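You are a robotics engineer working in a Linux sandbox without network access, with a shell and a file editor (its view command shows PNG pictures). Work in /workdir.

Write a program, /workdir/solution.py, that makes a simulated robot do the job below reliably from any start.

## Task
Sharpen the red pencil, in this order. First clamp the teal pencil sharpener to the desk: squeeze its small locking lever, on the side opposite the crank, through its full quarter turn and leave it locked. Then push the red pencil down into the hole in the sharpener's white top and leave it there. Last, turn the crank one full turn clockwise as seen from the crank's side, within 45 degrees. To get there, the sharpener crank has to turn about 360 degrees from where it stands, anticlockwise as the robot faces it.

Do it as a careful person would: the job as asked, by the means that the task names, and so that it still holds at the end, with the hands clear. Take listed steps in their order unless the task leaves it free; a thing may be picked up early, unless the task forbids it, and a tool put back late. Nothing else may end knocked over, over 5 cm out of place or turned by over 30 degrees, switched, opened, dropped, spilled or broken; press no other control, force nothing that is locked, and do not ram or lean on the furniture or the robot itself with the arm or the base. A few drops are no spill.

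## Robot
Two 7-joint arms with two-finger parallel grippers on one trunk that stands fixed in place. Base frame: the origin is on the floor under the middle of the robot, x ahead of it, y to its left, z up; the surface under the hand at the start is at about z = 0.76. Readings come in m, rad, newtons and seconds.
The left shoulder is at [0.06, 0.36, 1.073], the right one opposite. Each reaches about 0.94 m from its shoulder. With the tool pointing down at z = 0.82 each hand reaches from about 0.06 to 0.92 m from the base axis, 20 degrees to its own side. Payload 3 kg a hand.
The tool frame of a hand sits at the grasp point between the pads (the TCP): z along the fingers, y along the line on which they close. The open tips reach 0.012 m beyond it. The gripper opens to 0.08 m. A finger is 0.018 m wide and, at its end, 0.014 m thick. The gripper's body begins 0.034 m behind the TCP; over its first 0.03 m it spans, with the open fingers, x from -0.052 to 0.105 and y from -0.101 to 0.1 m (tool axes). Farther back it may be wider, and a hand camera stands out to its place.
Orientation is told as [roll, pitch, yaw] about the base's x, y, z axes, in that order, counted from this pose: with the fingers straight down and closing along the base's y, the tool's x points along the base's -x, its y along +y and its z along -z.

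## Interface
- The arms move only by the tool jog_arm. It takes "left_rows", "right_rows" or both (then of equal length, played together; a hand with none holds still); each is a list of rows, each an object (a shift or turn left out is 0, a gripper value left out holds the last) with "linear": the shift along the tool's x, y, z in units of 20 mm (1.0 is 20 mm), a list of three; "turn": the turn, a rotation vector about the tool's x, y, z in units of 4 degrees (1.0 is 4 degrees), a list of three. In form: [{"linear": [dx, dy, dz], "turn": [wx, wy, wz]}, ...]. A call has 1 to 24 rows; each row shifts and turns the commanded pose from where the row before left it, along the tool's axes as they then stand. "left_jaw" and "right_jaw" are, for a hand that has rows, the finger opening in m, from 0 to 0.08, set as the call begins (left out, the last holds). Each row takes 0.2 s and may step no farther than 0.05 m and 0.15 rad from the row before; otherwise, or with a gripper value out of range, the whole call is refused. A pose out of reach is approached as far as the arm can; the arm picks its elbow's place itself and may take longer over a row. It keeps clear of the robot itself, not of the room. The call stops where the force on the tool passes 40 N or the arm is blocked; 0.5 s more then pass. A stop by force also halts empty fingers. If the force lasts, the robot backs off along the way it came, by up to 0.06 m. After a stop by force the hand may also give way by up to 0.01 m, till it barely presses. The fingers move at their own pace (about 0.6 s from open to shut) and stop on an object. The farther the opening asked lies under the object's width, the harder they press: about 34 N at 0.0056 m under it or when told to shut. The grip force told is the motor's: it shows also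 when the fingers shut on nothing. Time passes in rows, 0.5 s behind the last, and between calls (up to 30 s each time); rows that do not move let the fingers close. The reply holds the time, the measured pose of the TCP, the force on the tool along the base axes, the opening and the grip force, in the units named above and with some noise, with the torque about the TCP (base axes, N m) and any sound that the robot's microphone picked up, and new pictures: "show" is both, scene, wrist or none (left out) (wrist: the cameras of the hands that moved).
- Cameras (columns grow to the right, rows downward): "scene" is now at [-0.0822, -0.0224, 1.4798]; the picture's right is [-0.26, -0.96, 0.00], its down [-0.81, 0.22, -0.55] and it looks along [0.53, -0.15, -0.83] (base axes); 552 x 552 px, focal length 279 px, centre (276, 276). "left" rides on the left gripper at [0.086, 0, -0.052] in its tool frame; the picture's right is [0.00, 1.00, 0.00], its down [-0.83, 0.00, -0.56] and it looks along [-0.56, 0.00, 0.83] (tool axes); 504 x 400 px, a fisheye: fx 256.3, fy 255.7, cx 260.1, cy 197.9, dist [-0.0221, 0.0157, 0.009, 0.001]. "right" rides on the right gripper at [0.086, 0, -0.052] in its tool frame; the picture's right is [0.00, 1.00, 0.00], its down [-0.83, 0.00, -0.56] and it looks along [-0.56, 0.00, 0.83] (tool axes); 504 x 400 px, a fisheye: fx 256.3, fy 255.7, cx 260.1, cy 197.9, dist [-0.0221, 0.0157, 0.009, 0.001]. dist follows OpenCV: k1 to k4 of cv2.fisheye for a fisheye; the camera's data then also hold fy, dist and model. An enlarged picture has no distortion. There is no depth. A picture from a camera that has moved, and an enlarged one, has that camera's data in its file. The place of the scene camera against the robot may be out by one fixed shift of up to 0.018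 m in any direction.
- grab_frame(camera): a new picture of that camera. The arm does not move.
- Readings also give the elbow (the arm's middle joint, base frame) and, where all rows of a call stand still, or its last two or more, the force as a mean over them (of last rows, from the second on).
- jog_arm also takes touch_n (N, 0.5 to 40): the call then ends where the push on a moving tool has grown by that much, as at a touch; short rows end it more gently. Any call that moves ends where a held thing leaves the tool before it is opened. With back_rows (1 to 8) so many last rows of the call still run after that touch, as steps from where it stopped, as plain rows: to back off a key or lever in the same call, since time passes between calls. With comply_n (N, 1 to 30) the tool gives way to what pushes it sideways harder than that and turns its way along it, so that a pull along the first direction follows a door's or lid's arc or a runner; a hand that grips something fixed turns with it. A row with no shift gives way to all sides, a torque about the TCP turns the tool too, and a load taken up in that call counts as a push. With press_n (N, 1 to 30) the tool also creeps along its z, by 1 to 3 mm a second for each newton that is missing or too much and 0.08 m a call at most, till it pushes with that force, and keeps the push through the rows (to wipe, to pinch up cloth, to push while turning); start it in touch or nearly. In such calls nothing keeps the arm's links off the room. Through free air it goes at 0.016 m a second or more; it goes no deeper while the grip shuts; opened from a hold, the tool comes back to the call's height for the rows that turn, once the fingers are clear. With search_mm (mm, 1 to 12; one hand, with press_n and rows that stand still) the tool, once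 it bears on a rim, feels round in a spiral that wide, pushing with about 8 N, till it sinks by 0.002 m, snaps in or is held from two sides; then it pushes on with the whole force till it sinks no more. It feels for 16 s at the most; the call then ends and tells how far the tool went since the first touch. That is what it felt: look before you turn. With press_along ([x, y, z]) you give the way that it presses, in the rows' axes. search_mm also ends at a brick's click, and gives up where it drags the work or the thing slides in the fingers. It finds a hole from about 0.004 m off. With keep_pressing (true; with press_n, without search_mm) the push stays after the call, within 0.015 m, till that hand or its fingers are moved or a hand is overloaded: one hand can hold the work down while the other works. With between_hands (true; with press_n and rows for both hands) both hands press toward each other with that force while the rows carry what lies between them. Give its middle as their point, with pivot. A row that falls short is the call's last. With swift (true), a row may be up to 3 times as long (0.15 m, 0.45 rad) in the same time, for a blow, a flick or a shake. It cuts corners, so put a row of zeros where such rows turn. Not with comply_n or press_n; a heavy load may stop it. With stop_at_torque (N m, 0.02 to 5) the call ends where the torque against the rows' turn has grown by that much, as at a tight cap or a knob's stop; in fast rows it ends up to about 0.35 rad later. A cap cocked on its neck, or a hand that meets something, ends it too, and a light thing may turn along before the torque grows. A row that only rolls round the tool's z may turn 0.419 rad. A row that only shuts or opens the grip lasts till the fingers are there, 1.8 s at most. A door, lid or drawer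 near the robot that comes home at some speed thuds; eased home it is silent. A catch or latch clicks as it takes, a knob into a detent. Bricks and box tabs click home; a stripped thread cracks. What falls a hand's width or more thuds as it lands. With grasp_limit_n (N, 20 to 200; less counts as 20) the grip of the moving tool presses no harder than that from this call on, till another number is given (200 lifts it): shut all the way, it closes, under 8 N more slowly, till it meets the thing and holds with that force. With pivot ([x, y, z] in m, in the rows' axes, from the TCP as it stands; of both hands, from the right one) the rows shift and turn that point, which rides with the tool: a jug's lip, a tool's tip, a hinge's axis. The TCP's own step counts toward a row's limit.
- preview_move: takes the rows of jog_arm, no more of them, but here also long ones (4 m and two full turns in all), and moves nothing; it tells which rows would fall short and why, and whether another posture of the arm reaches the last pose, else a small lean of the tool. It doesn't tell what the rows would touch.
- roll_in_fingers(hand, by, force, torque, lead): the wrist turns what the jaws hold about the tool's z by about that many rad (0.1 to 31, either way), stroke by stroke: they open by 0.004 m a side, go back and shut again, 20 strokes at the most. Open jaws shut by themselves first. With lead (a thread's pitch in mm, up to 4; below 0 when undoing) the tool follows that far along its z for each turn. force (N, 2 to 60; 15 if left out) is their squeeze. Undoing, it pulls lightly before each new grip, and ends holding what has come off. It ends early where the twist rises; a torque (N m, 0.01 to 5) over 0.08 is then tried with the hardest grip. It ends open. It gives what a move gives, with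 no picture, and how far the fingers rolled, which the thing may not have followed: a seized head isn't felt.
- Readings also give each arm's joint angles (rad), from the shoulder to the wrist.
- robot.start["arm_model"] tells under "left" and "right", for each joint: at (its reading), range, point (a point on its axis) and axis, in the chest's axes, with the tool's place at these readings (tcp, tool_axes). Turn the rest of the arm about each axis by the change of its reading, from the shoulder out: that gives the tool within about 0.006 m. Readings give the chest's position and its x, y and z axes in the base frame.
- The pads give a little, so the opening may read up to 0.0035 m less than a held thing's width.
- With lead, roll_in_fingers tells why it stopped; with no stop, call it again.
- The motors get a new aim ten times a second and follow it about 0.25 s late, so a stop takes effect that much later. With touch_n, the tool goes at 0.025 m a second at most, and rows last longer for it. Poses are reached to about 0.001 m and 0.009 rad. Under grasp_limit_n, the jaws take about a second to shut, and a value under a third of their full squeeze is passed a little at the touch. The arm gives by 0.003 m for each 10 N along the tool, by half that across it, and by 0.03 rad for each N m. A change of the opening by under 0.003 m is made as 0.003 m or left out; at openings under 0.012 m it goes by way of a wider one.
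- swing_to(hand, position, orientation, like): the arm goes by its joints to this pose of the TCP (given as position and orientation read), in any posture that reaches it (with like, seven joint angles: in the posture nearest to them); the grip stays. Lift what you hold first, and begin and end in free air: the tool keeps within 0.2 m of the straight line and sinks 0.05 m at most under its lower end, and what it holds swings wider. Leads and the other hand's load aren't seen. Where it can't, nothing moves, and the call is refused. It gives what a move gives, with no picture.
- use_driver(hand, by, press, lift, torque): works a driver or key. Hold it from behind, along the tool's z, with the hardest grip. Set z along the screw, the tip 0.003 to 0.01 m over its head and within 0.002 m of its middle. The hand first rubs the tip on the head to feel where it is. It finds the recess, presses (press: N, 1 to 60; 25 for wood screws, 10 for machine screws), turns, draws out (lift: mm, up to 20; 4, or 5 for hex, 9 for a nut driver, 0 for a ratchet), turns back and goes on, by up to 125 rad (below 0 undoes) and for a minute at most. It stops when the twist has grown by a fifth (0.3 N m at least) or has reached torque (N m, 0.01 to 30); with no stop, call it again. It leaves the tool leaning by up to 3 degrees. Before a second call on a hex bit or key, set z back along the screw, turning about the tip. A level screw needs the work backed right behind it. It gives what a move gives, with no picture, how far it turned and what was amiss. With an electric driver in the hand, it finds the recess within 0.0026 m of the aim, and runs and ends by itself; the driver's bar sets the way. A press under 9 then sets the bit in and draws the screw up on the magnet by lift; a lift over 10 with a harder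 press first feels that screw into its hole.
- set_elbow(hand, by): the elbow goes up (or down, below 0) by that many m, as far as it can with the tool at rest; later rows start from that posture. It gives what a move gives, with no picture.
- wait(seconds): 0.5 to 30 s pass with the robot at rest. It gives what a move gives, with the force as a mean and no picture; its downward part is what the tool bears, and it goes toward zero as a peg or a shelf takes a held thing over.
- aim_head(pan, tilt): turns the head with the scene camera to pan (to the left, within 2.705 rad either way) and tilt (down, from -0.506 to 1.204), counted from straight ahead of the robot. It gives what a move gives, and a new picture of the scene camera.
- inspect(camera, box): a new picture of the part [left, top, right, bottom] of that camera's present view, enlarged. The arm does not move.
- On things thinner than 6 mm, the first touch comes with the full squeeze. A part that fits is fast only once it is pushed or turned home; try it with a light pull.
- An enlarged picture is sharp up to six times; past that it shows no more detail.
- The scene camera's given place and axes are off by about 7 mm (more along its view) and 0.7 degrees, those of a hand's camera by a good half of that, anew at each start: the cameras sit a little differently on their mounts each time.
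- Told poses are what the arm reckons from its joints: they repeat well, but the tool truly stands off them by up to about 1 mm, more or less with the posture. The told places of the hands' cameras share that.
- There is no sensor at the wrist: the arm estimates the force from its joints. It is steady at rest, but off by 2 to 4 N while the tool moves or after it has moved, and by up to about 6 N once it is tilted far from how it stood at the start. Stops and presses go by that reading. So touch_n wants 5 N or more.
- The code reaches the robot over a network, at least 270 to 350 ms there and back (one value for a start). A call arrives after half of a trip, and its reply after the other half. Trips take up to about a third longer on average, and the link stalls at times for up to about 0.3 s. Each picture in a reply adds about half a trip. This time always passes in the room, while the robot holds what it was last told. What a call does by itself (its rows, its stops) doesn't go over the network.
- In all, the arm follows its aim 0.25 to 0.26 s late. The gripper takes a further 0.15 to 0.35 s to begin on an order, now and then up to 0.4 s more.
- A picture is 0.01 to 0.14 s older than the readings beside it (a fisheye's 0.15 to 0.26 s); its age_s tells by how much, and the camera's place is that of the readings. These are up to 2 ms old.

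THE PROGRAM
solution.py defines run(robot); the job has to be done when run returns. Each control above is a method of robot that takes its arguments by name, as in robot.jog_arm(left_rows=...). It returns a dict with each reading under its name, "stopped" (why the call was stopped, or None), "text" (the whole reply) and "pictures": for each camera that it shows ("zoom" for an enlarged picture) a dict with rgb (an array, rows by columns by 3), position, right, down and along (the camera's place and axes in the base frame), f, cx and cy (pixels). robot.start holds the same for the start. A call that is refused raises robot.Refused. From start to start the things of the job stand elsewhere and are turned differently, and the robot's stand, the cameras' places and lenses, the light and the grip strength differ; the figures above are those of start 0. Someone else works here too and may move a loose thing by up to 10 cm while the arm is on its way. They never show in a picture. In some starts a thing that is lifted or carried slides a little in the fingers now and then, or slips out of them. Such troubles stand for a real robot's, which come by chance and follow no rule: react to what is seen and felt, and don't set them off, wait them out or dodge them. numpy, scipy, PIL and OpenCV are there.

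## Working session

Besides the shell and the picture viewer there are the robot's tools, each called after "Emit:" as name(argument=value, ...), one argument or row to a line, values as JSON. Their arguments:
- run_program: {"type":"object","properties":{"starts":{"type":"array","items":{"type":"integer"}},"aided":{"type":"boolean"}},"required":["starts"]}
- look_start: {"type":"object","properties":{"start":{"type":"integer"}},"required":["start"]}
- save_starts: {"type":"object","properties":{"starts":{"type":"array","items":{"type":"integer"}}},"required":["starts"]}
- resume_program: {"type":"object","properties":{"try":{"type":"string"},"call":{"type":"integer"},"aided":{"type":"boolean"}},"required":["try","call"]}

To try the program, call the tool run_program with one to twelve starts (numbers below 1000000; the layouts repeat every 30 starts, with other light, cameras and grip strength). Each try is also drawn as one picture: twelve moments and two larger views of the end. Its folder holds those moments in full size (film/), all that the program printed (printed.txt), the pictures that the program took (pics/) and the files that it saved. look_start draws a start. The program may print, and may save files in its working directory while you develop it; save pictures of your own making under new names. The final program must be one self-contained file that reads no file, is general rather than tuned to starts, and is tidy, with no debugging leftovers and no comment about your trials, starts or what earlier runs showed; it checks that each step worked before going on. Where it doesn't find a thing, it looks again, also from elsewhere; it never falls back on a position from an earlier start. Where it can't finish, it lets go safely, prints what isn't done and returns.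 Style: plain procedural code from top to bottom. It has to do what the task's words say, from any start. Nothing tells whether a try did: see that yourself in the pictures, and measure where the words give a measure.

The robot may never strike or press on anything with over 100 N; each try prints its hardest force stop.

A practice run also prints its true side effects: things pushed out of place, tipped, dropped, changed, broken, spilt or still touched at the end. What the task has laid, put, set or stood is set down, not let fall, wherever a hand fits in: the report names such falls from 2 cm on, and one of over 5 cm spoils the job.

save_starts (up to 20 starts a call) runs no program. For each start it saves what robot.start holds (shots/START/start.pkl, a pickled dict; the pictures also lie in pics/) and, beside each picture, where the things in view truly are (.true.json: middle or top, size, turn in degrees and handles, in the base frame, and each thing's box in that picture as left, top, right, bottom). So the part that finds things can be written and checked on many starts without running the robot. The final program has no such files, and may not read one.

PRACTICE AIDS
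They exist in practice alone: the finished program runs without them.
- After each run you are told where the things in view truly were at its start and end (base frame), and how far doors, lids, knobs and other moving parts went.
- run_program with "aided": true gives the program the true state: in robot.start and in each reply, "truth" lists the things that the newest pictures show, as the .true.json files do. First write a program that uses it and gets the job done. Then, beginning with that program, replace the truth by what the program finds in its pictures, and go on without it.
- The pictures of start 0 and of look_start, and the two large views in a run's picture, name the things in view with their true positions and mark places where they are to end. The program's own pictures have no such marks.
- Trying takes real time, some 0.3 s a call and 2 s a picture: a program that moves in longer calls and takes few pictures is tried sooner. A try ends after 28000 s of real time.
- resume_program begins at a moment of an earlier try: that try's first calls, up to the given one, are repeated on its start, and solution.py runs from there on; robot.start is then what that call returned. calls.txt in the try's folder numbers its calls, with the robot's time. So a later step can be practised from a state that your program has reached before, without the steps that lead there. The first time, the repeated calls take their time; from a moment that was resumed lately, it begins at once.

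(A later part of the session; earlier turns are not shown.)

```bash
cd /workdir && cat src/60_job.py src/80_dbg.py
```

```text
# ---------------------------------------------------------------- clamping the sharpener

def roomy_place(s, home):
    """Where the sharpener should stand for both hands to have room: as it is, or a few centimetres off its home."""
    def cost_at(pose):
        there = supposing(s, sharpener=pose)
        crowded = lack(room_gap(s, place(pose, skin(s["solids"], 0.02))).min(), 0.04, 0.02)
        return lever_choice(there)[0] + crank_choice(there)[0] + crowded

    options = [(cost_at(s["sharpener"]) - 1.5, s["sharpener"])]
    if options[0][0] > 1.5:
        for way, spin in itertools.product((135, 180, 225), (-24, 0, 17)):
            there = shift(0.038 * place(turn(way * DEG * Z), X)) @ home @ turn(spin * DEG * Z)
            options.append((cost_at(there), there))
    dbg(s, "places", np.array([option[0] for option in options]))  #DBG
    return min(options, key=lambda option: option[0])[1]


def come_close(s, hand, costs, routes, jaw):
    """Brings the hand to the end of the best route to the sharpener, looking at it on the way. Gives the tool's pose."""
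    work = arrive(s, hand, costs, routes, jaw)
    for pose in work[1:]:
        check_sharpener(s, hand)
        go(s, hand, [pose], touch_n=10)
    return work[-1]


def move_sharpener(s, goal):
    """Lifts the sharpener just clear of the desk and stands it at the goal."""
    works = hold_works()
    options = []
    for hand in SIDE:
        at_goal = rate(supposing(s, sharpener=goal), hand, goal @ works, fingers(0.08))[0]
        options.append((hand, *best_routes(s, hand, s["sharpener"] @ works, at_goal, fingers(0.08))[:2]))
    hand, costs, routes = min(options, key=lambda option: option[1][0])
    dbg(s, "move", hand, costs[0], describe(s, routes[0, -1]))  #DBG
    grip = come_close(s, hand, costs, routes, 0.08)
    stand(s, hand, 6, jaw=0, grasp_limit_n=200)
    if not holds(s, hand, 2 * CAP[1][0]):
        raise Upset("the fingers missed the sharpener's cap")
    carried = np.linalg.inv(grip) @ s["sharpener"]
    there, lift = goal @ np.linalg.inv(carried), shift(0.004 * Z)
    jog(s, hand, [grip, lift @ grip, lift @ there, there], CREEP)
    s["sharpener"] = level(tool_pose(s, hand) @ carried)
    dbg(s, "moved", s["now"][hand + "_contact_force"], truths(s))  #DBG


def press_lever_home(s, hand, end, unloaded):
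    """Presses on in small steps from the end of the lever's arc. True if the lever's stop is felt at that height."""
    for _ in range(20):
        force, short = s["now"][hand + "_contact_force"][2] - unloaded, tool_pose(s, hand)[2, 3] - end[2, 3]
        dbg(s, "press", force, short * 1000)  #DBG
        if force > (16 if short < 0.0015 else 28) or short < -0.007 or not jog(s, hand, [end, shift(-0.0012 * Z) @ end]):
            break
    return force > 16 and -0.007 < short < 0.002


def push_lever(s):
    """One hand presses the sharpener onto the desk while the other pushes the lever over. True if it felt home."""
    _, pusher, costs, routes = lever_choice(s)
    dbg(s, "lever", _, pusher, costs[0], describe(s, routes[0, -1]))  #DBG
    holder = OTHER[pusher]
    poised = come_close(s, holder, costs, routes, 0)
    costs, routes, _ = lever_routes(s, pusher)
    dbg(s, "push", costs[0], why(s), describe(s, routes[0, -1]), _[0, WAY])  #DBG
    work = arrive(s, pusher, costs, routes, 0)
    check_sharpener(s, pusher)
    go(s, pusher, work[1:2], touch_n=10)
    unloaded = s["now"][pusher + "_contact_force"][2]
    # A pressing arm pushes outward too, so the press leans back from that, and a little against the lever's push.
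    slant = 0.12 * s["sharpener"][:3, 1] - 0.18 * unit(X - 0.4 * SIDE[holder] * Y)
    dbg(s, "free", s["now"][holder + "_contact_force"], s["sharpener"][:2, 1])  #DBG
    if not press(s, holder, slant - Z, 29, 10, keep_pressing=True) or apart(tool_pose(s, holder), poised) > 0.015:
        raise Upset("the fingers did not come to bear on the sharpener's top")
    dbg(s, "holding", apart(tool_pose(s, holder), poised), s["now"][holder + "_contact_force"], truths(s))  #DBG
    s["lever"] = 90 * DEG
    if not jog(s, pusher, work[1:], CREEP):
        raise Upset("the lever's push was stopped")
    dbg(s, "pushed", unloaded, s["now"][pusher + "_contact_force"], (tool_pose(s, pusher) - work[-1])[:3, 3] * 1000, s["now"][holder + "_contact_force"])  #DBG
    home = press_lever_home(s, pusher, work[-1], unloaded)
    dbg(s, "pressed", home, s["now"][pusher + "_contact_force"], (tool_pose(s, pusher) - work[-1])[:3, 3] * 1000, truths(s))  #DBG
    for hand in (pusher, holder):
        go(s, hand, [shift(0.02 * Z) @ tool_pose(s, hand)])
    return home


def gives_way(s):
    """Whether the sharpener yields to a light push from the side, as a loose one does."""
    works = s["sharpener"] @ nudge_works()
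    hand, costs, routes = min([(hand, *best_routes(s, hand, works, carried=fingers(0))[:2]) for hand in SIDE],
                              key=lambda option: option[1][0])
    dbg(s, "nudge", hand, costs[0], describe(s, routes[0, -1]))  #DBG
    work = arrive(s, hand, costs, routes, 0)
    go(s, hand, work[1:], touch_n=10)
    inward = unit(work[2, :3, 3] - work[1, :3, 3])
    unloaded = inward @ s["now"][hand + "_contact_force"]
    for _ in range(14):
        jog(s, hand, [work[2], shift(0.0015 * inward) @ work[2]])
        resistance = unloaded - inward @ s["now"][hand + "_contact_force"]
        dbg(s, "nudged", resistance, (tool_pose(s, hand) - work[2])[:3, 3] @ inward * 1000)  #DBG
        if resistance > 7:
            break
    go(s, hand, work[1:2])
    return resistance <= 7


def clamp(s):
    """Locks the lever. That needs more than one sign, and its stop felt counts twice as much as the sight of it."""
    measure_sharpener(s)
    home, goal, signs = s["sharpener"], None, 0
    for _ in range(8):
        if s["lever"] > 25 * DEG:
            goal = s["sharpener"]
        elif goal is None or apart(goal, s["sharpener"]) > 0.012:
            goal = roomy_place(s, home)
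        felt = attempt(s, push_lever) if apart(goal, s["sharpener"]) <= 0.012 else attempt(s, move_sharpener, goal)
        left_at = s["sharpener"]
        measure_sharpener(s)
        if np.linalg.norm((s["sharpener"] - left_at)[:2, 3]) > 0.012:
            home = s["sharpener"] @ np.linalg.inv(left_at) @ home
        if felt is not None:
            signs += 2 * felt + int(s["lever"] > LOCKED)
        if signs >= 3:
            break
    else:
        raise Upset("the lever would not go over")
    if attempt(s, gives_way):
        raise Upset("the sharpener's foot has not taken hold")


# ---------------------------------------------------------------- the pencil

def pick_pencil(s, pencil):
    """Picks the pencil up. Gives the hand and the pencil's pose in its frame."""
    options = []
    for (held, drawback), hand in itertools.product(pencil_grips(), SIDE):
        if all(option[0] > drawback for option in options):
            costs, routes, joints = pencil_routes(s, hand, pencil, held)
            direct = insert_routes(supposing(s, hand, joints[0, WAY]), hand, held)[0][0]
            onward = min(direct, AWKWARD + insert_routes(s, hand, held)[0][0], CRAMPED)
            dbg(s, "pick", hand, held[0, 3], costs[0], why(s), "|", onward)  #DBG
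            options.append((drawback + costs[0] + onward, hand, held, costs, routes))
    _, hand, held, costs, routes = min(options, key=lambda option: option[0])
    arrive(s, hand, costs, routes, 0.03)
    grip = pencil_under(s, hand, pencil) @ np.linalg.inv(held)
    go(s, hand, [shift(0.035 * Z) @ grip], MEDIUM)
    grip = pencil_under(s, hand, pencil) @ np.linalg.inv(held)
    jog(s, hand, [tool_pose(s, hand), grip], touch_n=8)
    dbg(s, "down", (tool_pose(s, hand) - grip)[:3, 3] * 1000)  #DBG
    stand(s, hand, 6, jaw=0, grasp_limit_n=200)
    if not holds(s, hand, 2 * PENCIL_RADIUS):
        raise Upset("the fingers missed the pencil")
    go(s, hand, [shift(0.03 * Z) @ grip])
    dbg(s, "picked", grip_width(s, hand))  #DBG
    go(s, hand, [shift(0.13 * Z) @ grip], MEDIUM)
    return hand, held


def push_pencil_in(s, hand, held):
    """Brings the held pencil over the hole and pushes it home. Gives None, or else how it is now held."""
    mouth = place(s["sharpener"], HOLE_MOUTH)
    for _ in range(3):
        if insert_routes(s, hand, held)[0][0] > AWKWARD:
            park(s, hand, pencil_solids(held))
        costs, routes, _ = insert_routes(s, hand, held)
        dbg(s, "insert", costs[0], why(s), describe(s, routes[0, -1]))  #DBG
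        if costs[0] > CRAMPED:
            break
        arrive(s, hand, costs, routes)
        for _ in range(4):
            held = see_held_pencil(s, hand, held)
            pencil = tool_pose(s, hand) @ held
            point, tilt = place(pencil, PENCIL_LENGTH / 2 * X), np.cross(pencil[:3, 0], -Z)
            aim = shift(mouth + 0.01 * Z - point) @ turn(tilt, point) @ tool_pose(s, hand)
            if np.linalg.norm(tilt) > 0.2:
                break
            go(s, hand, [aim])
            if np.linalg.norm(point - mouth - 0.01 * Z) < 0.003:
                jog(s, hand, [tool_pose(s, hand), shift(-(HOLE_DEPTH + 0.02) * Z) @ aim], CREEP, touch_n=10)
                depth = aim[2, 3] - tool_pose(s, hand)[2, 3] - 0.01
                dbg(s, "in", depth, s["now"][hand + "_contact_force"], truths(s, "p"))  #DBG
                if depth > 0.025:
                    press(s, hand, -Z, 12, 6)
                    dbg(s, "in", aim[2, 3] - tool_pose(s, hand)[2, 3] - 0.01, s["now"][hand + "_contact_force"], truths(s, "p"))  #DBG
                    return None
                go(s, hand, [shift(0.02 * Z) @ aim])
    return held


def lay_pencil_down(s, hand, held, pencil):
    """Lowers the held pencil onto the desk, by touch."""
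    costs, routes, _ = pencil_routes(s, hand, pencil, held)
    work = arrive(s, hand, costs, routes)
    jog(s, hand, [tool_pose(s, hand), shift(-0.003 * Z) @ work[-1]], touch_n=8)


def fetch_pencil(s):
    """Finds the pencil, picks it up and pushes it in. If it won't go in, it is laid back where it was."""
    pencil = find_pencil(s)
    s.setdefault("pencil place", pencil)
    hand, held = pick_pencil(s, pencil)
    try:
        held = push_pencil_in(s, hand, held)
    finally:
        if held is not None and holds(s, hand, 2 * PENCIL_RADIUS):
            go(s, hand, [shift(0.04 * Z) @ tool_pose(s, hand)])
            lay_pencil_down(s, hand, held, s["pencil place"])
    s["solids"] = s["solids"] + [STANDING_PENCIL]


def insert_pencil(s):
    """Fetches the pencil, again if it is dropped or missed, till it is seen to stand in the hole."""
    bare = s["solids"]
    for _ in range(15):
        attempt(s, fetch_pencil)
        s["solids"] = bare + [STANDING_PENCIL]
        if pencil_stands(s):
            return
        s["solids"] = bare
    raise Upset("the pencil would not go in")


# ---------------------------------------------------------------- the crank

def work_crank(s, goal):
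    """Turns the crank on to the goal, stroke by stroke, taking a new hold of the handle for each."""
    _, hand, camera_outside = crank_choice(s)
    count = int(np.ceil(abs(goal - s["crank"]) / STROKE - 0.2))
    sweep = (goal - s["crank"]) / count
    costs, routes, _ = handle_routes(s, hand, sweep, camera_outside)
    dbg(s, "crank", hand, camera_outside, costs[0], why(s))  #DBG
    go(s, hand, arrive(s, hand, costs, routes, 0.03)[1:2], touch_n=10)
    for _ in range(count):
        cost, stroke = next_stroke(s, hand, sweep, camera_outside)
        if cost > TOO_RISKY:
            raise Upset(f"the {hand} arm has too little room at the crank")
        go(s, hand, stroke[:1], MEDIUM)
        stand(s, hand, 6, jaw=0, grasp_limit_n=20)
        dbg_list.append(grip_width(s, hand))  #DBG
        if not (holds(s, hand, 2 * HANDLE[1][1]) and jog(s, hand, stroke, CREEP) and holds(s, hand, 2 * HANDLE[1][1])):
            raise Upset("the fingers lost the crank's handle")
        dbg(s, "stroke", describe(s, stroke[0]), cost, why(s), dbg_list.pop(), grip_width(s, hand), s["now"][hand + "_contact_force"], truths(s))  #DBG
        stand(s, hand, 3, jaw=0.03)
        s["crank"] += sweep
    go(s, hand, [clear_of_handle(s, tool_pose(s, hand))])


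def turn_crank(s):
    """Works the crank till it is seen to have made one turn, clockwise from its own side."""
    goal = s["crank"] + 2 * np.pi
    s["solids"] = HOUSING + [STANDING_PENCIL]
    for _ in range(5):
        attempt(s, work_crank, goal)
        measure_sharpener(s, loose=False)
        if abs(goal - s["crank"]) < 20 * DEG:
            return
    raise Upset(f"the crank is {(goal - s['crank']) / DEG:.0f} degrees short of its turn")


# ---------------------------------------------------------------- the job

def run(robot):
    s = {"robot": robot, "now": dict(robot.start), "arms": robot.start["arm_model"], "last": "left",
         "chest": shift(robot.start["chest position"]), "lenses": dict(robot.start["pictures"]),
         "offsets": {camera: np.zeros(3) for camera in ("scene", *SIDE)}, "room": np.ones(MAP_SHAPE, np.float32),
         "sharpener": shift(-Z), "solids": HOUSING + [WEB, HANDLE, TAB], "lever": 0.0, "crank": 0.0,
         "doubted": shift(-Z), "unseen": []}
    s["chest"][:3, :3] = np.transpose(robot.start["chest axes"])
    s["tag"] = "map"  #DBG
    steps = [("clamping the sharpener", clamp), ("putting the pencil in", insert_pencil), ("turning the crank", turn_crank)]
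    try:
        for hand in SIDE:
            go(s, hand, [shift(PARK[hand]) @ FINGERS_DOWN], FAST)
        s["lenses"].update(call(s, "aim_head", pan=0, tilt=0.9)["pictures"])
        survey(s)
        while steps:
            steps[0][1](s)
            steps.pop(0)
        if s["lever"] > LOCKED and pencil_stands(s):
            print("Done: the sharpener is clamped, the pencil is in and the crank has made its turn.")
        else:
            print("Not done: the lever or the pencil has not stayed in place.")
    except Upset as problem:
        print(f"Not done: {', '.join(name for name, _ in steps)} ({problem}).")
        with contextlib.suppress(Upset):
            withdraw(s)
np.set_printoptions(precision=2,suppress=True,linewidth=200)
def dbg(s,*a):
    with open('dbg.txt','a') as f: print(f"{s['now']['time_s']:.0f}",*[f'{x:.4g}' if isinstance(x,float) else x for x in a],file=f)
def why(s):
    return ' '.join(f'{n}{c:.1f}' for n,c in zip('miss lim elb j3 shp shpB desk deskB arm room roomB'.split(),s['costs'][:,0]) if c>0.15)
def describe(s,T):
    z=(np.linalg.inv(s['sharpener'])@T)[:3,2]; return f'z{z} yaw{np.degrees(np.arctan2(-T[0,1],T[1,1])):.0f}'
def things(s,name,fresh=True):
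    if 'truth' not in s['robot'].start: return []
    if fresh: s['truth']=s['robot'].grab_frame(camera='scene')['truth']
    if fresh is None: s['truth']=s['robot'].start['truth']
    t=s['truth']; t=t['things'] if isinstance(t,dict) else t
    return [x for x in t if x['name']==name]
def red(s,fresh=True):
    return [t for t in things(s,'coloured pencil',fresh) if not(t['yaw']==90 and t['centre'][1]<-0.33 and t['tilt']==0)]
def truths(s,what=''):
    if what: return [(t['centre'],t['yaw'],t['tilt']) for t in red(s)]
    return [t['now'] for k,n in enumerate(('suction lever','sharpener crank')) for t in things(s,n,k==0)]+[(t['centre'],t['yaw'],t['tilt']) for t in things(s,'pencil sharpener',False)]
def keep(s,picture):
    import pickle
    s['n']=s.get('n',0)+1
    pickle.dump(dict(picture,tag=s.get('tag'),truth=s['now'].get('truth'),time=s['now']['time_s']),open(f"p{s['n']:03d}.pkl",'wb'))
dbg_list=[]
def sounds(s,reply):
    for l in reply['text'].split('\n'):
        if any(w in l.lower() for w in('sound','click','thud','heard')): dbg(s,'SOUND',l)
    if 'left_position' in reply:
        with open('trace.txt','a') as f:
            print(reply['time_s'],*[f"| {np.array(reply[h+'_position'])*1000} {np.degrees(reply[h+'_orientation']).round(1)} F{reply[h+'_contact_force']} T{reply[h+'_ft_torque']} w{reply[h+'_grip_width']} J{reply[h+'_joint angles']}" for h in SIDE],'|',reply['stopped'],file=f)

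def measured(s,q):
    t=things(s,'sharpener hole') or things(s,'pencil sharpener',False); e=''
    if t:
        T=shift([*t[0].get('top',t[0].get('centre'))[:2],.76])@turn((t[0]['yaw']-90)*DEG*Z)
        e=np.r_[(s['sharpener']-T)[:2,3]*1000,np.degrees(rotvec_of(np.linalg.inv(T)@s['sharpener'])[2])]
    dbg(s,'measured',s['sharpener'][:2,3]*1000,'err',e,'lever',s['lever']/DEG,'crank',s['crank']/DEG,'q',np.array(q),truths(s)[:2],np.r_[s['offsets']['left'],s['offsets']['right']]*1000)
def pencil_error(s,P):
    if P is None: return None
    t=red(s)
    if not t: return P[:2,3]*1000
    T=shift([*t[0]['centre'][:2],.764])@turn(t[0]['yaw']*DEG*Z); D=np.linalg.inv(T)@P
    return np.r_[D[:2,3]*1000,np.degrees(rotvec_of(D)[2])]
def held_error(s,P):
    t=red(s); tilt=np.degrees(np.arccos(np.clip(-P[2,0],-1,1)))
    if not t: return np.r_[P[:3,3]*1000,tilt]
    return np.r_[(P[:3,3]-t[0]['centre'])*1000,tilt,90-t[0]['tilt']]
```

```bash
cd /workdir && cat src/42_sharp.py src/44_map.py src/46_pencil.py; cat t11.py t27.py ed.py ld.py
```

```text
def ray_depth(solid, pose, origin, rays):
    """How far along each ray it meets the solid that stands at the pose; inf where it doesn't."""
    middle, half, axis = solid
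    start = (place(np.linalg.inv(pose), origin) - middle) / half
    ways = np.moveaxis((rays @ pose[:3, :3] + 1e-9) / half, -1, 0)
    spans = [(-start[k] / ways[k], 1 / np.abs(ways[k])) for k in range(3) if axis in (None, k)]
    if axis is not None:
        i, j = axis - 1, axis - 2
        square = ways[i] ** 2 + ways[j] ** 2
        centre = -(start[i] * ways[i] + start[j] * ways[j]) / square
        spans.append((centre, np.sqrt(np.maximum(centre ** 2 - (start[i] ** 2 + start[j] ** 2 - 1) / square, 0))))
    near = np.maximum.reduce([centre - width for centre, width in spans])
    far = np.minimum.reduce([centre + width for centre, width in spans])
    return np.where((near < far) & (near > 0), near, np.inf)


def unhidden(picture, grid):
    """The picture's colours at a grid of points, NaN where one of the robot's hands is in the way."""
    step = 1 + len(grid) // 150
    rays = grid[step // 2::step, step // 2::step] - picture["position"]
    hidden = np.zeros(rays.shape[:2], bool)
    for hand, (tool, _, opening) in picture["arms"].items():
        for middle, half, axis in fingers(opening) + HAND[:2 if hand == picture["camera"] else None]:
            hidden |= ray_depth((middle, np.add(half, 0.005), axis), tool, picture["position"], rays) < 1
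    colours = sample(picture, grid)
    colours[cv2.resize(hidden.astype(np.uint8), grid.shape[1::-1]) > 0] = np.nan
    return colours


# ---------------------------------------------------------------- seeing the sharpener

def colour_classes(colours):
    """For each pixel how teal, white and black it is, from -1 to 1; 0 where it isn't seen."""
    red, green, blue = np.moveaxis(colours, -1, 0)
    bright = colours.max(-1) + 10
    teal = np.minimum.reduce([(green - red - 12) / bright - 0.08, (green - blue) / bright + 0.16,
                              (blue - green) / bright + 0.32, (green - red - 18) / 120]) / 0.1
    white = np.minimum((0.31 - np.ptp(colours, axis=-1) / bright) / 0.08, (bright - 115) / 30)
    black = np.minimum.reduce([(120 - bright) / 25, (blue - red + 22) / 10, -teal])
    return np.nan_to_num(np.clip(np.stack([teal, np.minimum(white, 0.6 - teal), black], -1), -1, 1)).astype(np.float32)


def patch_of(picture, pose, cell, slack):
    """The part of a picture round the sharpener, in cells of a given size at the sharpener's distance."""
    middle = place(pose, SHARPENER_MIDDLE)
    along = unit(middle - picture["position"])
    right = unit(np.cross(along, Z))
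    steps = cell * np.array([right, np.cross(along, right)])
    margin = int(slack / cell)
    size = int(0.17 / cell) + 2 * margin
    grid = plane_grid(middle, *steps, size, size)
    return {"picture": picture, "classes": colour_classes(unhidden(picture, grid)), "middle": middle, "steps": steps,
            "rays": grid[margin:-margin, margin:-margin] - picture["position"], "margin": margin, "cell": cell}


def drawing(patch, pose, lever, crank):
    """Where the sharpener would show teal, white and black in the patch."""
    parts = [(pose, solid, colour) for solid, colour in PAINTED]
    parts += [(pose @ turn(lever * X, LEVER_HUB), solid, colour) for solid, colour in ((TAB, WHITE), (STEM, STEEL))]
    parts += [(pose @ turn(-crank * X, CRANK_HUB), solid, colour) for solid, colour in ((HANDLE, WHITE), (WEB, STEEL))]
    depths = np.array([ray_depth(solid, at, patch["picture"]["position"], patch["rays"]) for at, solid, _ in parts])
    colours = np.array([colour for *_, colour in parts], np.float32)
    return colours[depths.argmin(0)] * np.isfinite(depths.min(0))[..., None]


def peak_of(values):
    """The place of the highest value, in fractions of a step."""
    best = int(np.clip(np.argmax(values), 1, len(values) - 2))
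    before, here, after = values[best - 1:best + 2]
    return best + np.clip(0.5 * (after - before) / max(2 * here - before - after, 1e-9), -1, 1)


def match(patch, pose, lever, crank):
    """The area on which the drawing agrees with the patch where it fits best, and where its middle is then."""
    scores = cv2.matchTemplate(patch["classes"], drawing(patch, pose, lever, crank), cv2.TM_CCORR)
    scores = cv2.GaussianBlur(scores, (0, 0), 1)
    cells = np.array([peak_of(scores.max(0)), peak_of(scores.max(1))]) - patch["margin"]
    return scores.max() * patch["cell"] ** 2, patch["middle"] + cells @ patch["steps"]


def best_angle(patches, angles, state):
    """The angle at which the sharpener's drawing fits best; state gives pose, lever and crank for an angle."""
    scores = [sum(match(patch, *state(angle))[0] for patch in patches) for angle in angles]
    return np.interp(peak_of(scores), range(len(angles)), angles)


def sighting(s, picture, slack):
    """How well the picture shows the sharpener near its place, 1 at best, and how far from that place."""
    patch = patch_of(corrected(picture, s["offsets"]), s["sharpener"], 0.001, slack)
    state = s["sharpener"], s["lever"], s["crank"]
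    score, middle = match(patch, *state)
    inner = slice(patch["margin"], -patch["margin"])
    seen = (drawing(patch, *state).sum(-1) * patch["classes"][inner, inner].any(-1)).sum() * patch["cell"] ** 2
    return score / max(seen, 0.002), middle - patch["middle"]


def fit_sharpener(s, pictures, cell, slack, spins, calibrate=False):
    """Moves the sharpener's pose to where the pictures show it.

    With calibrate, the offsets of the cameras from their told places are fitted too.
    """
    pose = s["sharpener"]
    patches = [patch_of(corrected(picture, s["offsets"]), pose, cell, slack) for picture in pictures]
    pose = pose @ turn(best_angle(patches, spins * DEG, lambda spin: (pose @ turn(spin * Z), s["lever"], s["crank"])) * Z)
    sights = [unit(match(patch, pose, s["lever"], s["crank"])[1] - patch["picture"]["position"]) for patch in patches]

    def offsets_of(values):
        return {**s["offsets"], **dict(zip(SIDE, values[2:].reshape(-1, 3)))}

    def misses(values):
        middle = [*values[:2], DESK_Z + SHARPENER_MIDDLE[2]]
        off = [np.cross(middle - corrected(picture, offsets_of(values))["position"], sight)
               for picture, sight in zip(pictures, sights)]
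        return np.concatenate(off + [0.1 * values[2:]])

    values = least_squares(misses, [*pose[:2, 3], *[0] * 6 * calibrate], loss="soft_l1", f_scale=0.002).x
    s["res"] = misses(values)[:3 * len(pictures)]  #DBG
    s["sharpener"], s["offsets"] = moved_to(pose, [*values[:2], DESK_Z]), offsets_of(values)


def fit_lever_and_crank(s, pictures):
    """Reads the lever's angle once it has been pushed, and the crank's within half a turn of where it is thought to be.

    Only small white things count, so that glare or paper is not taken for the tab or the handle.
    """
    pose = s["sharpener"]
    patches = [patch_of(corrected(picture, s["offsets"]), pose, 0.0012, 0.003) for picture in pictures]
    disc = cv2.getStructuringElement(cv2.MORPH_ELLIPSE, (21, 21))
    for patch in patches:
        patch["classes"][..., 1] = 2 * cv2.morphologyEx(np.maximum(patch["classes"][..., 1], 0), cv2.MORPH_TOPHAT, disc)
    if s["lever"] != 0:
        s["lever"] = best_angle(patches, np.arange(-10, 101, 5) * DEG, lambda angle: (pose, angle, s["crank"]))
    for steps in (np.arange(-180, 181, 12), np.arange(-12, 13, 3)):
        s["crank"] = best_angle(patches, s["crank"] + steps * DEG, lambda angle: (pose, s["lever"], angle))


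def spot_sharpener(s, pictures):
    """Finds the sharpener roughly, anywhere on the desk. False if the pictures don't show it."""
    grid = plane_grid(np.array([0.55, 0, DESK_Z + BODY[0][2]]), 0.005 * X, 0.005 * Y, 160, 240)
    teal = sum(np.maximum(colour_classes(unhidden(picture, grid))[..., 0], 0) for picture in pictures)
    teal = cv2.GaussianBlur(teal, (0, 0), 6)
    for _ in range(5):
        spot = grid[np.unravel_index(teal.argmax(), teal.shape)]
        teal[np.linalg.norm(grid - spot, axis=-1) < 0.08] = 0
        s["sharpener"] = shift([*spot[:2], DESK_Z])
        fit_sharpener(s, pictures, 0.003, 0.04, np.arange(-15, 376, 15))
        fit_sharpener(s, pictures, 0.002, 0.015, np.arange(-20, 21, 5))
        dbg(s, "spot", s["sharpener"][:2, 3] * 1000, np.array([sighting(s, picture, 0.012)[0] for picture in pictures]))  #DBG
        if sum(sighting(s, picture, 0.012)[0] > 0.45 for picture in pictures) >= 2:
            return True
    return False


# ---------------------------------------------------------------- mapping the other things

def stereo(first, second):
    """A depth picture from two pictures taken side by side, and the points that it shows."""
    focal, reach, size = 220, 96, 560
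    base = second["position"] - first["position"]
    right = unit(base)
    down = unit(np.cross(first["along"], right))
    rays = plane_grid(np.cross(right, down), right / focal, down / focal, size + 2 * reach, size)
    views = [unhidden(picture, picture["position"] + rays) for picture in (first, second)]
    matcher = cv2.StereoSGBM_create(0, reach, 5, 600, 2400, 1, 31, 10, 60, 1, cv2.STEREO_SGBM_MODE_SGBM_3WAY)
    disparity = matcher.compute(*[np.nan_to_num(view).astype(np.uint8) for view in views]) / 16
    seen = [ndimage.minimum_filter(np.isfinite(view[..., 0]), 9) for view in views]
    rows, columns = np.indices(disparity.shape)
    good = seen[0] & seen[1][rows, columns - disparity.clip(0).astype(int)] & (disparity > 4)
    over_desk = disparity - focal * np.linalg.norm(base) * rays[..., 2] / (DESK_Z - first["position"][2])
    disparity -= np.median(np.append(over_desk[good & (np.abs(over_desk) < 1.5)], 0))
    depth = focal * np.linalg.norm(base) / np.where(good, disparity, np.nan)
    points = first["position"] + rays[good] * depth[good, None]
    for _, balls, _ in first["arms"].values():
        points = points[spatial.distance.cdist(points, balls).min(1) > 2.5 * BALL]
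    return {"position": first["position"], "right": right, "down": down, "along": np.cross(right, down), "f": focal,
            "cx": size / 2 + reach, "cy": size / 2, "depth": depth.astype(np.float32)}, points.astype(np.float32)


def map_room(s, pairs):
    """Notes for each cell of the map how far it is from the nearest other thing that stands on the desk."""
    views, clouds = zip(*[stereo(*[corrected(picture, s["offsets"]) for picture in pair]) for pair in pairs])
    edges = [corner + MAP_CELL * np.arange(count + 1) for corner, count in zip(MAP_CORNER, MAP_SHAPE)]
    cells = np.argwhere(sum(np.histogramdd(cloud, edges)[0] for cloud in clouds) >= 4)
    points = MAP_CORNER + (cells + 0.5) * MAP_CELL
    hits = passes = 0
    for view in views:
        pixels = project(view, points).T[::-1]
        beyond = ndimage.map_coordinates(view["depth"], pixels - 0.5, order=0, cval=np.nan)
        beyond = beyond - (points - view["position"]) @ view["along"]
        hits, passes = hits + (np.abs(beyond) < 0.012), passes + (beyond > 0.012)
    own = distance_to(HOUSING + [TAB, CRANK_SWEEP, STANDING_PENCIL], place(np.linalg.inv(s["sharpener"]), points)) < 0.025
    free = np.ones(MAP_SHAPE, bool)
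    free[tuple(cells[(hits >= 2) & (hits > passes / 2) & ~own & (points[:, 2] > DESK_Z + 0.025)].T)] = False
    groups, _ = ndimage.label(~free, np.ones((3, 3, 3)))
    free |= np.bincount(groups.ravel())[groups] < 12
    s["room"] = (ndimage.distance_transform_edt(free) * MAP_CELL).astype(np.float32)


# ---------------------------------------------------------------- seeing the pencil

def redness(colours):
    """High for red alone: not for the orange of wood, nor for blue."""
    return np.nan_to_num(np.minimum(colours @ np.float32([1, -2, 1]), np.maximum(colours @ np.float32([2, -2, 0]), 0)))


def red_ridges(colours, cell):
    """How much redder than its surroundings each pixel is, counting only what is as thin as a pencil."""
    red = cv2.GaussianBlur(redness(colours), (0, 0), 0.001 / cell)
    return cv2.morphologyEx(red, cv2.MORPH_TOPHAT, cv2.getStructuringElement(cv2.MORPH_ELLIPSE, (int(0.016 / cell) | 1,) * 2))


def red_line(picture, plane, reach, angles, avoid=()):
    """The likeliest pose for the pencil's red part in the xy of the plane."""
    cell = 0.0015
    grid = plane_grid(plane[:3, 3], cell * plane[:3, 0], cell * plane[:3, 1], *[int(2 * r / cell) for r in reach])
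    ridges = np.minimum(red_ridges(unhidden(picture, grid), cell), 80)
    for pose in avoid:
        ridges[np.linalg.norm(grid - pose[:3, 3], axis=-1) < 0.06] = 0
    window = plane_grid(np.zeros(3), cell * X, cell * Y, 115, 115)
    options = []
    for angle in np.array(angles) * DEG:
        along, across, _ = np.abs(np.moveaxis(place(turn(-angle * Z), window), -1, 0))
        kernel = (across < 0.003) * (2.0 * (along < RED_LENGTH / 2) - (along < 0.085)) - 0.25 * (
            (np.abs(across - 0.012) < 0.003) & (along < RED_LENGTH / 2))
        response = cv2.filter2D(ridges, -1, kernel / (kernel > 0).sum(), borderType=cv2.BORDER_CONSTANT)
        options.append((response.max(), angle, response.argmax()))
    _, angle, index = max(options)
    return moved_to(plane @ turn(angle * Z), grid.reshape(-1, 3)[index])


def trace(picture, line):
    """Sets a line found by red_line exactly on the red. Gives its pose and where along its x the red is seen."""
    cell = 0.0005
    along, across = np.arange(-200, 201) * cell, np.arange(-40, 41) * cell
    for _ in range(2):
        grid = plane_grid(line[:3, 3], cell * line[:3, 0], cell * line[:3, 1], len(along), len(across))
        ridges = red_ridges(unhidden(picture, grid), cell) * (np.abs(across) < 0.009)[:, None]
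        typical = np.percentile(ridges.max(0), 70)
        red = ndimage.binary_opening(ridges[34:47].mean(0) > max(0.35 * typical, 20), np.ones(10))
        if red.sum() < 40:
            break
        weights = np.clip(ridges[:, red] / ridges[:, red].max(0) - 0.3, 0, 0.3)
        middles = across @ weights / weights.sum(0)
        slope, offset = least_squares(lambda v: v[0] * along[red] + v[1] - middles, [0, 0], loss="cauchy", f_scale=0.0005).x
        line = line @ shift(offset * Y) @ turn(slope * Z)
    return line, along[red]


def lead_contrast(picture, end):
    """How plainly the red dot of a pencil's lead shows, a bare cone's length beyond this end of its red."""
    cell = 0.0005
    middle = place(end, (PENCIL_LENGTH - RED_LENGTH) * X)
    red = redness(sample(picture, plane_grid(middle, cell * end[:3, 0], cell * end[:3, 1], 41, 37)))
    return (cv2.GaussianBlur(red, (0, 0), 1.2) - cv2.GaussianBlur(red, (0, 0), 5))[15:22, 16:31].max()


def lying_pencil(pictures, near, slack):
    """The pose of the pencil on the desk near a place, x toward its point, and how plain it is which end that is.

    The pose is None if no red line of the pencil's length, give or take the slack, is seen there.
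    """
    lines, lead = [], 0
    for picture in pictures:
        line, red = trace(picture, red_line(picture, shift(near[:3, 3]), (0.13, 0.13), range(0, 180, 3)))
        dbg_list.append((len(red) * 0.5, np.ptp(red) * 1000 if len(red) else 0))  #DBG
        if len(red) > 200 and abs(np.ptp(red) - RED_LENGTH) < slack:
            line, to_end = line @ shift((red[0] + red[-1]) / 2 * X), shift(np.ptp(red) / 2 * X)
            if lines and line[:3, 0] @ lines[0][:3, 0] < 0:
                line = line @ turn(np.pi * Z)
            lead += lead_contrast(picture, line @ to_end) - lead_contrast(picture, line @ turn(np.pi * Z) @ to_end)
            lines.append(line)
    dbg_list.append(float(lead))  #DBG
    if not lines:
        return None, 0
    line = between(lines[0], lines[-1], 0.5) @ turn(np.pi * (lead < 0) * Z)
    return line @ shift((PENCIL_LENGTH - RED_LENGTH) / 2 * X), abs(lead)


def pencil_over_hole(s, picture, expected):
    """The pencil at or over the hole as the picture shows it in the xz of its expected pose.

    Gives its pose, told by the lower end of its red, and the length over which red is seen; or None.
    The sharpener in the same picture shows how far the camera is off.
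    """
    quality, off = sighting(s, picture, 0.04 if picture["camera"] == "scene" else 0.01)
    picture = dict(picture, position=picture["position"] - off)
    plane = expected @ turn(90 * DEG * X)
    line, red = trace(picture, red_line(picture, plane, (0.12, 0.08), range(-45, 46, 3)))
    dbg(s, "over hole", picture["camera"], quality, off * 1000, len(red) / 2, np.ptp(red) * 1000 if len(red) else 0)  #DBG
    if quality < 0.4 or len(red) < 130:
        return None
    lower_end = red[-1] - PENCIL_RADIUS * np.tan(np.arcsin(unit(line[:3, 3] - picture["position"]) @ line[:3, 0]))
    return line @ shift((lower_end + PENCIL_LENGTH / 2 - RED_LENGTH) * X) @ turn(-90 * DEG * X), lower_end - red[0]


from ld import *
import multiprocessing as mp
G=np.stack(np.meshgrid(*[np.arange(n) for n in MAP_SHAPE],indexing='ij'),-1).astype(np.float32)*MAP_CELL+MAP_CORNER+MAP_CELL/2
def state(n):
    S=an0.start(n); c,yaw,off,pc,py=an0.layout(n)
    s=fresh(); s.update(now=dict(S),arms=S['arm_model'],chest=shift(S['chest position']),solids=HOUSING+[WEB,HANDLE,TAB],sharpener=true_pose(n))
    s['room']=np.minimum.reduce(list(an0.room(G,off,distance_to).values())).astype(np.float32)
    for h in SIDE: s['now'][h+'_joint angles']=ELBOW_UP; s['now'][h+'_joint angles']=follow(s,h,np.array([[shift(PARK[h])@FINGERS_DOWN]*4]))[0][0,-1]
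    return s
def one(n):
    s=state(n); home=s['sharpener']
    def cost_at(pose):
        there = supposing(s, sharpener=pose)
        crowded = lack(room_gap(s, place(pose, skin(s["solids"], 0.02))).min(), 0.04, 0.02)
        return lever_choice(there)[0] + crank_choice(there)[0] + crowded
    c0=cost_at(home); out=f'{n} {home[:2,3]} az{np.degrees(np.arctan2(home[1,0],home[0,0])):.0f} c0 {c0:.1f}'
    if c0>3:
        for spin in (-24,0,17):
            out+=f' | {spin}: '+' '.join(f'{cost_at(shift(0.038*place(turn(w*DEG*Z),X))@home@turn(spin*DEG*Z)):.1f}' for w in (135,180,225))
    print(out,flush=True)
if __name__=='__main__':
    with mp.Pool(2) as p: p.map(one,range(30),1)
from t11 import *
head=load('034_start208','hole')[0]['position']
def one(n):
    s=state(n); s['lenses']={'scene':{'position':head}}; s['unseen']=[]
    c,yaw,off,pc,py=an0.layout(n)
    out=f'{n}'
    for flip in (0,np.pi):
        pencil=shift([pc[0],pc[1],.764])@turn((py+flip)*Z); out+=' ||'
        for (held,_),hand in itertools.product(list(pencil_grips())[:2],SIDE):
            costs,routes,j=pencil_routes(s,hand,pencil,held)
            out+=f' {min(costs[0],9):.1f}+{min(insert_routes(s,hand,held)[0][0],9):.1f}/{min(insert_routes(supposing(s,hand,j[0,WAY]),hand,held)[0][0],9):.1f}'
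    print(out,flush=True)
if __name__=='__main__':
    with mp.Pool(2) as p: p.map(one,range(30),1)
def sub(f,a,b):
    f='/workdir/src/'+f; t=open(f).read(); assert t.count(a)==1,(f,a,t.count(a)); open(f,'w').write(t.replace(a,b))
def redef(f,name,new):
    import re
    f='/workdir/src/'+f; t=open(f).read(); a=t.index('def '+name+'('); m=re.search(r'\n\n\n(?=\S)',t[a:]); b=a+m.start() if m else len(t.rstrip())
    open(f,'w').write(t[:a]+new.strip('\n')+t[b:])
import sys,time,glob as _g
for _f in sorted(_g.glob('/workdir/src/[0-6]*.py'))+['/workdir/src/80_dbg.py']: exec(compile(open(_f).read(),_f,'exec'))
from dat import *
import an0
def fresh(): return {'lever':0.,'crank':0.,'offsets':{c:np.zeros(3) for c in ('scene','left','right')}}
def true_pose(n):
    c,yaw,off,pc,py=an0.layout(n%30); return shift([c[0],c[1],.76])@turn(yaw*Z)
def err(s,T):
    return np.r_[(s['sharpener']-T)[:2,3]*1000,np.degrees(rotvec_of(np.linalg.inv(T)@s['sharpener'])[2])]
```

```bash
cd /workdir && ls runs | tail -30; grep -n "crank\|park\|arrived\|stands\|SETBACK\|stopped" runs/036_start225/dbg.txt | tail -30
```

```text
034_start206
034_start207
034_start208
034_start209
034_start210
035_start208
035_start211
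035_start212
035_start213
035_start215
035_start216
035_start217
035_start218
035_start219
035_start220
035_start228
035_start234
036_start222
036_start225
036_start226
036_start229
036_start230
036_start232
036_start235
036_start236
036_start240
036_start242
036_start243
036_start264
037_start225
7:91 measured [605.35 126.94] err  lever 0 crank -1.487 q [0.86 0.9  0.9  0.83 0.82 0.84] [] [-3.25  2.14 -1.58 -2.97  0.85 -2.19]
10:108 arrived left [0.31 0.57 0.04 1.55 0.15 1.52 0.3 ] off 0.01469 [ 0.24 -0.55  0.31]
14:120 arrived right [ 0.62  0.88  0.51  1.55 -1.51  1.22 -0.92] off 0.05799 [0.07 0.37 0.01]
33:149 park right [0.46 1.54 0.66 1.13 0.85 3.33]
34:160 park left [0.01 0.06 0.11 0.16 0.21 0.26]
35:172 park left [0.02 0.06 0.12 0.76 0.31 0.26]
36:186 park right [0.03 0.12 0.12 0.26 2.88 0.25]
38:193 measured [605.28 126.78] err  lever 89.32 crank -2.35 q [0.86 0.91 0.9  0.83 0.8  0.85] [] [-3.01  1.91 -1.9  -2.98  0.89 -1.74]
40:205 arrived left [ 0.58  0.54 -0.46  1.82  0.78  1.2  -2.38] off 0.03978 [ 0.11  0.07 -0.49]
48:219 park left [0.01 0.06 0.11 0.16 0.21 0.26]
51:230 park right [   1.23    1.1    11.97 1715.58  381.04    1.31]
56:243 arrived left [ 1.11  0.57 -0.03  1.8   0.02  0.77 -1.85] off 0.04951 [ 0.29  0.23 -0.5 ]
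62:265 arrived left [ 0.24  0.56 -0.27  1.81  1.43  1.91  0.74] off 0.006517 [ 0.14  0.46 -0.1 ]
67:273 stopped left stopped in row 14 (left hand): the force on the tool changed by as much as was asked; the commanded pose now lies on the row's line, as far along as the tool got [3.6, -0.5, -1.2]
70:280 park left [0.01 0.06 0.11 0.17 0.22 0.26]
72:285 stands [ 0.1  -0.53 -2.29] 0.1152 []
73:285 crank left False 0.007977 
74:297 arrived left [ 0.67  0.8  -0.05  1.42 -0.76  1.36 -2.5 ] off 0.009964 [-0.08  0.26 -1.12]
75:299 stopped left stopped in row 3 (left hand): the force on the tool changed by as much as was asked; the commanded pose now lies on the row's line, as far along as the tool got [-1.4, -0.4, 4.7]
76:299 SETBACK the left arm was stopped on its way: stopped in row 3 (left hand): the force on the tool changed by as much as was asked; the commanded pose now lies on the row's line, as far along as the tool got
77:301 park left [5.29 0.07 5.78 4.28 0.21 0.3 ]
78:319 park left [0.02 0.06 0.12 0.74 0.31 0.26]
79:333 park right [0.03 0.13 0.12 0.26 2.69 0.25]
81:340 measured [585.61 129.63] err  lever 37.39 crank 17.71 q [-0.95 -0.73 -0.46 -0.73 -0.55 -0.12] [] [ -10.25  -17.4     3.66 -122.06   10.18  189.23]
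82:367 park left [0.01 0.06 0.11 0.16 0.2  0.26]
83:392 park right [0.01 0.06 0.11 0.16 0.21 0.26]
89:423 park left [0.   0.05 0.1  0.15 0.2  0.25]
90:447 park right [0.01 0.06 0.11 0.16 0.21 0.26]
96:478 park left [0.   0.05 0.1  0.17 0.2  0.25]
98:504 park right [0.01 0.06 0.11 0.2  0.22 0.26]
```

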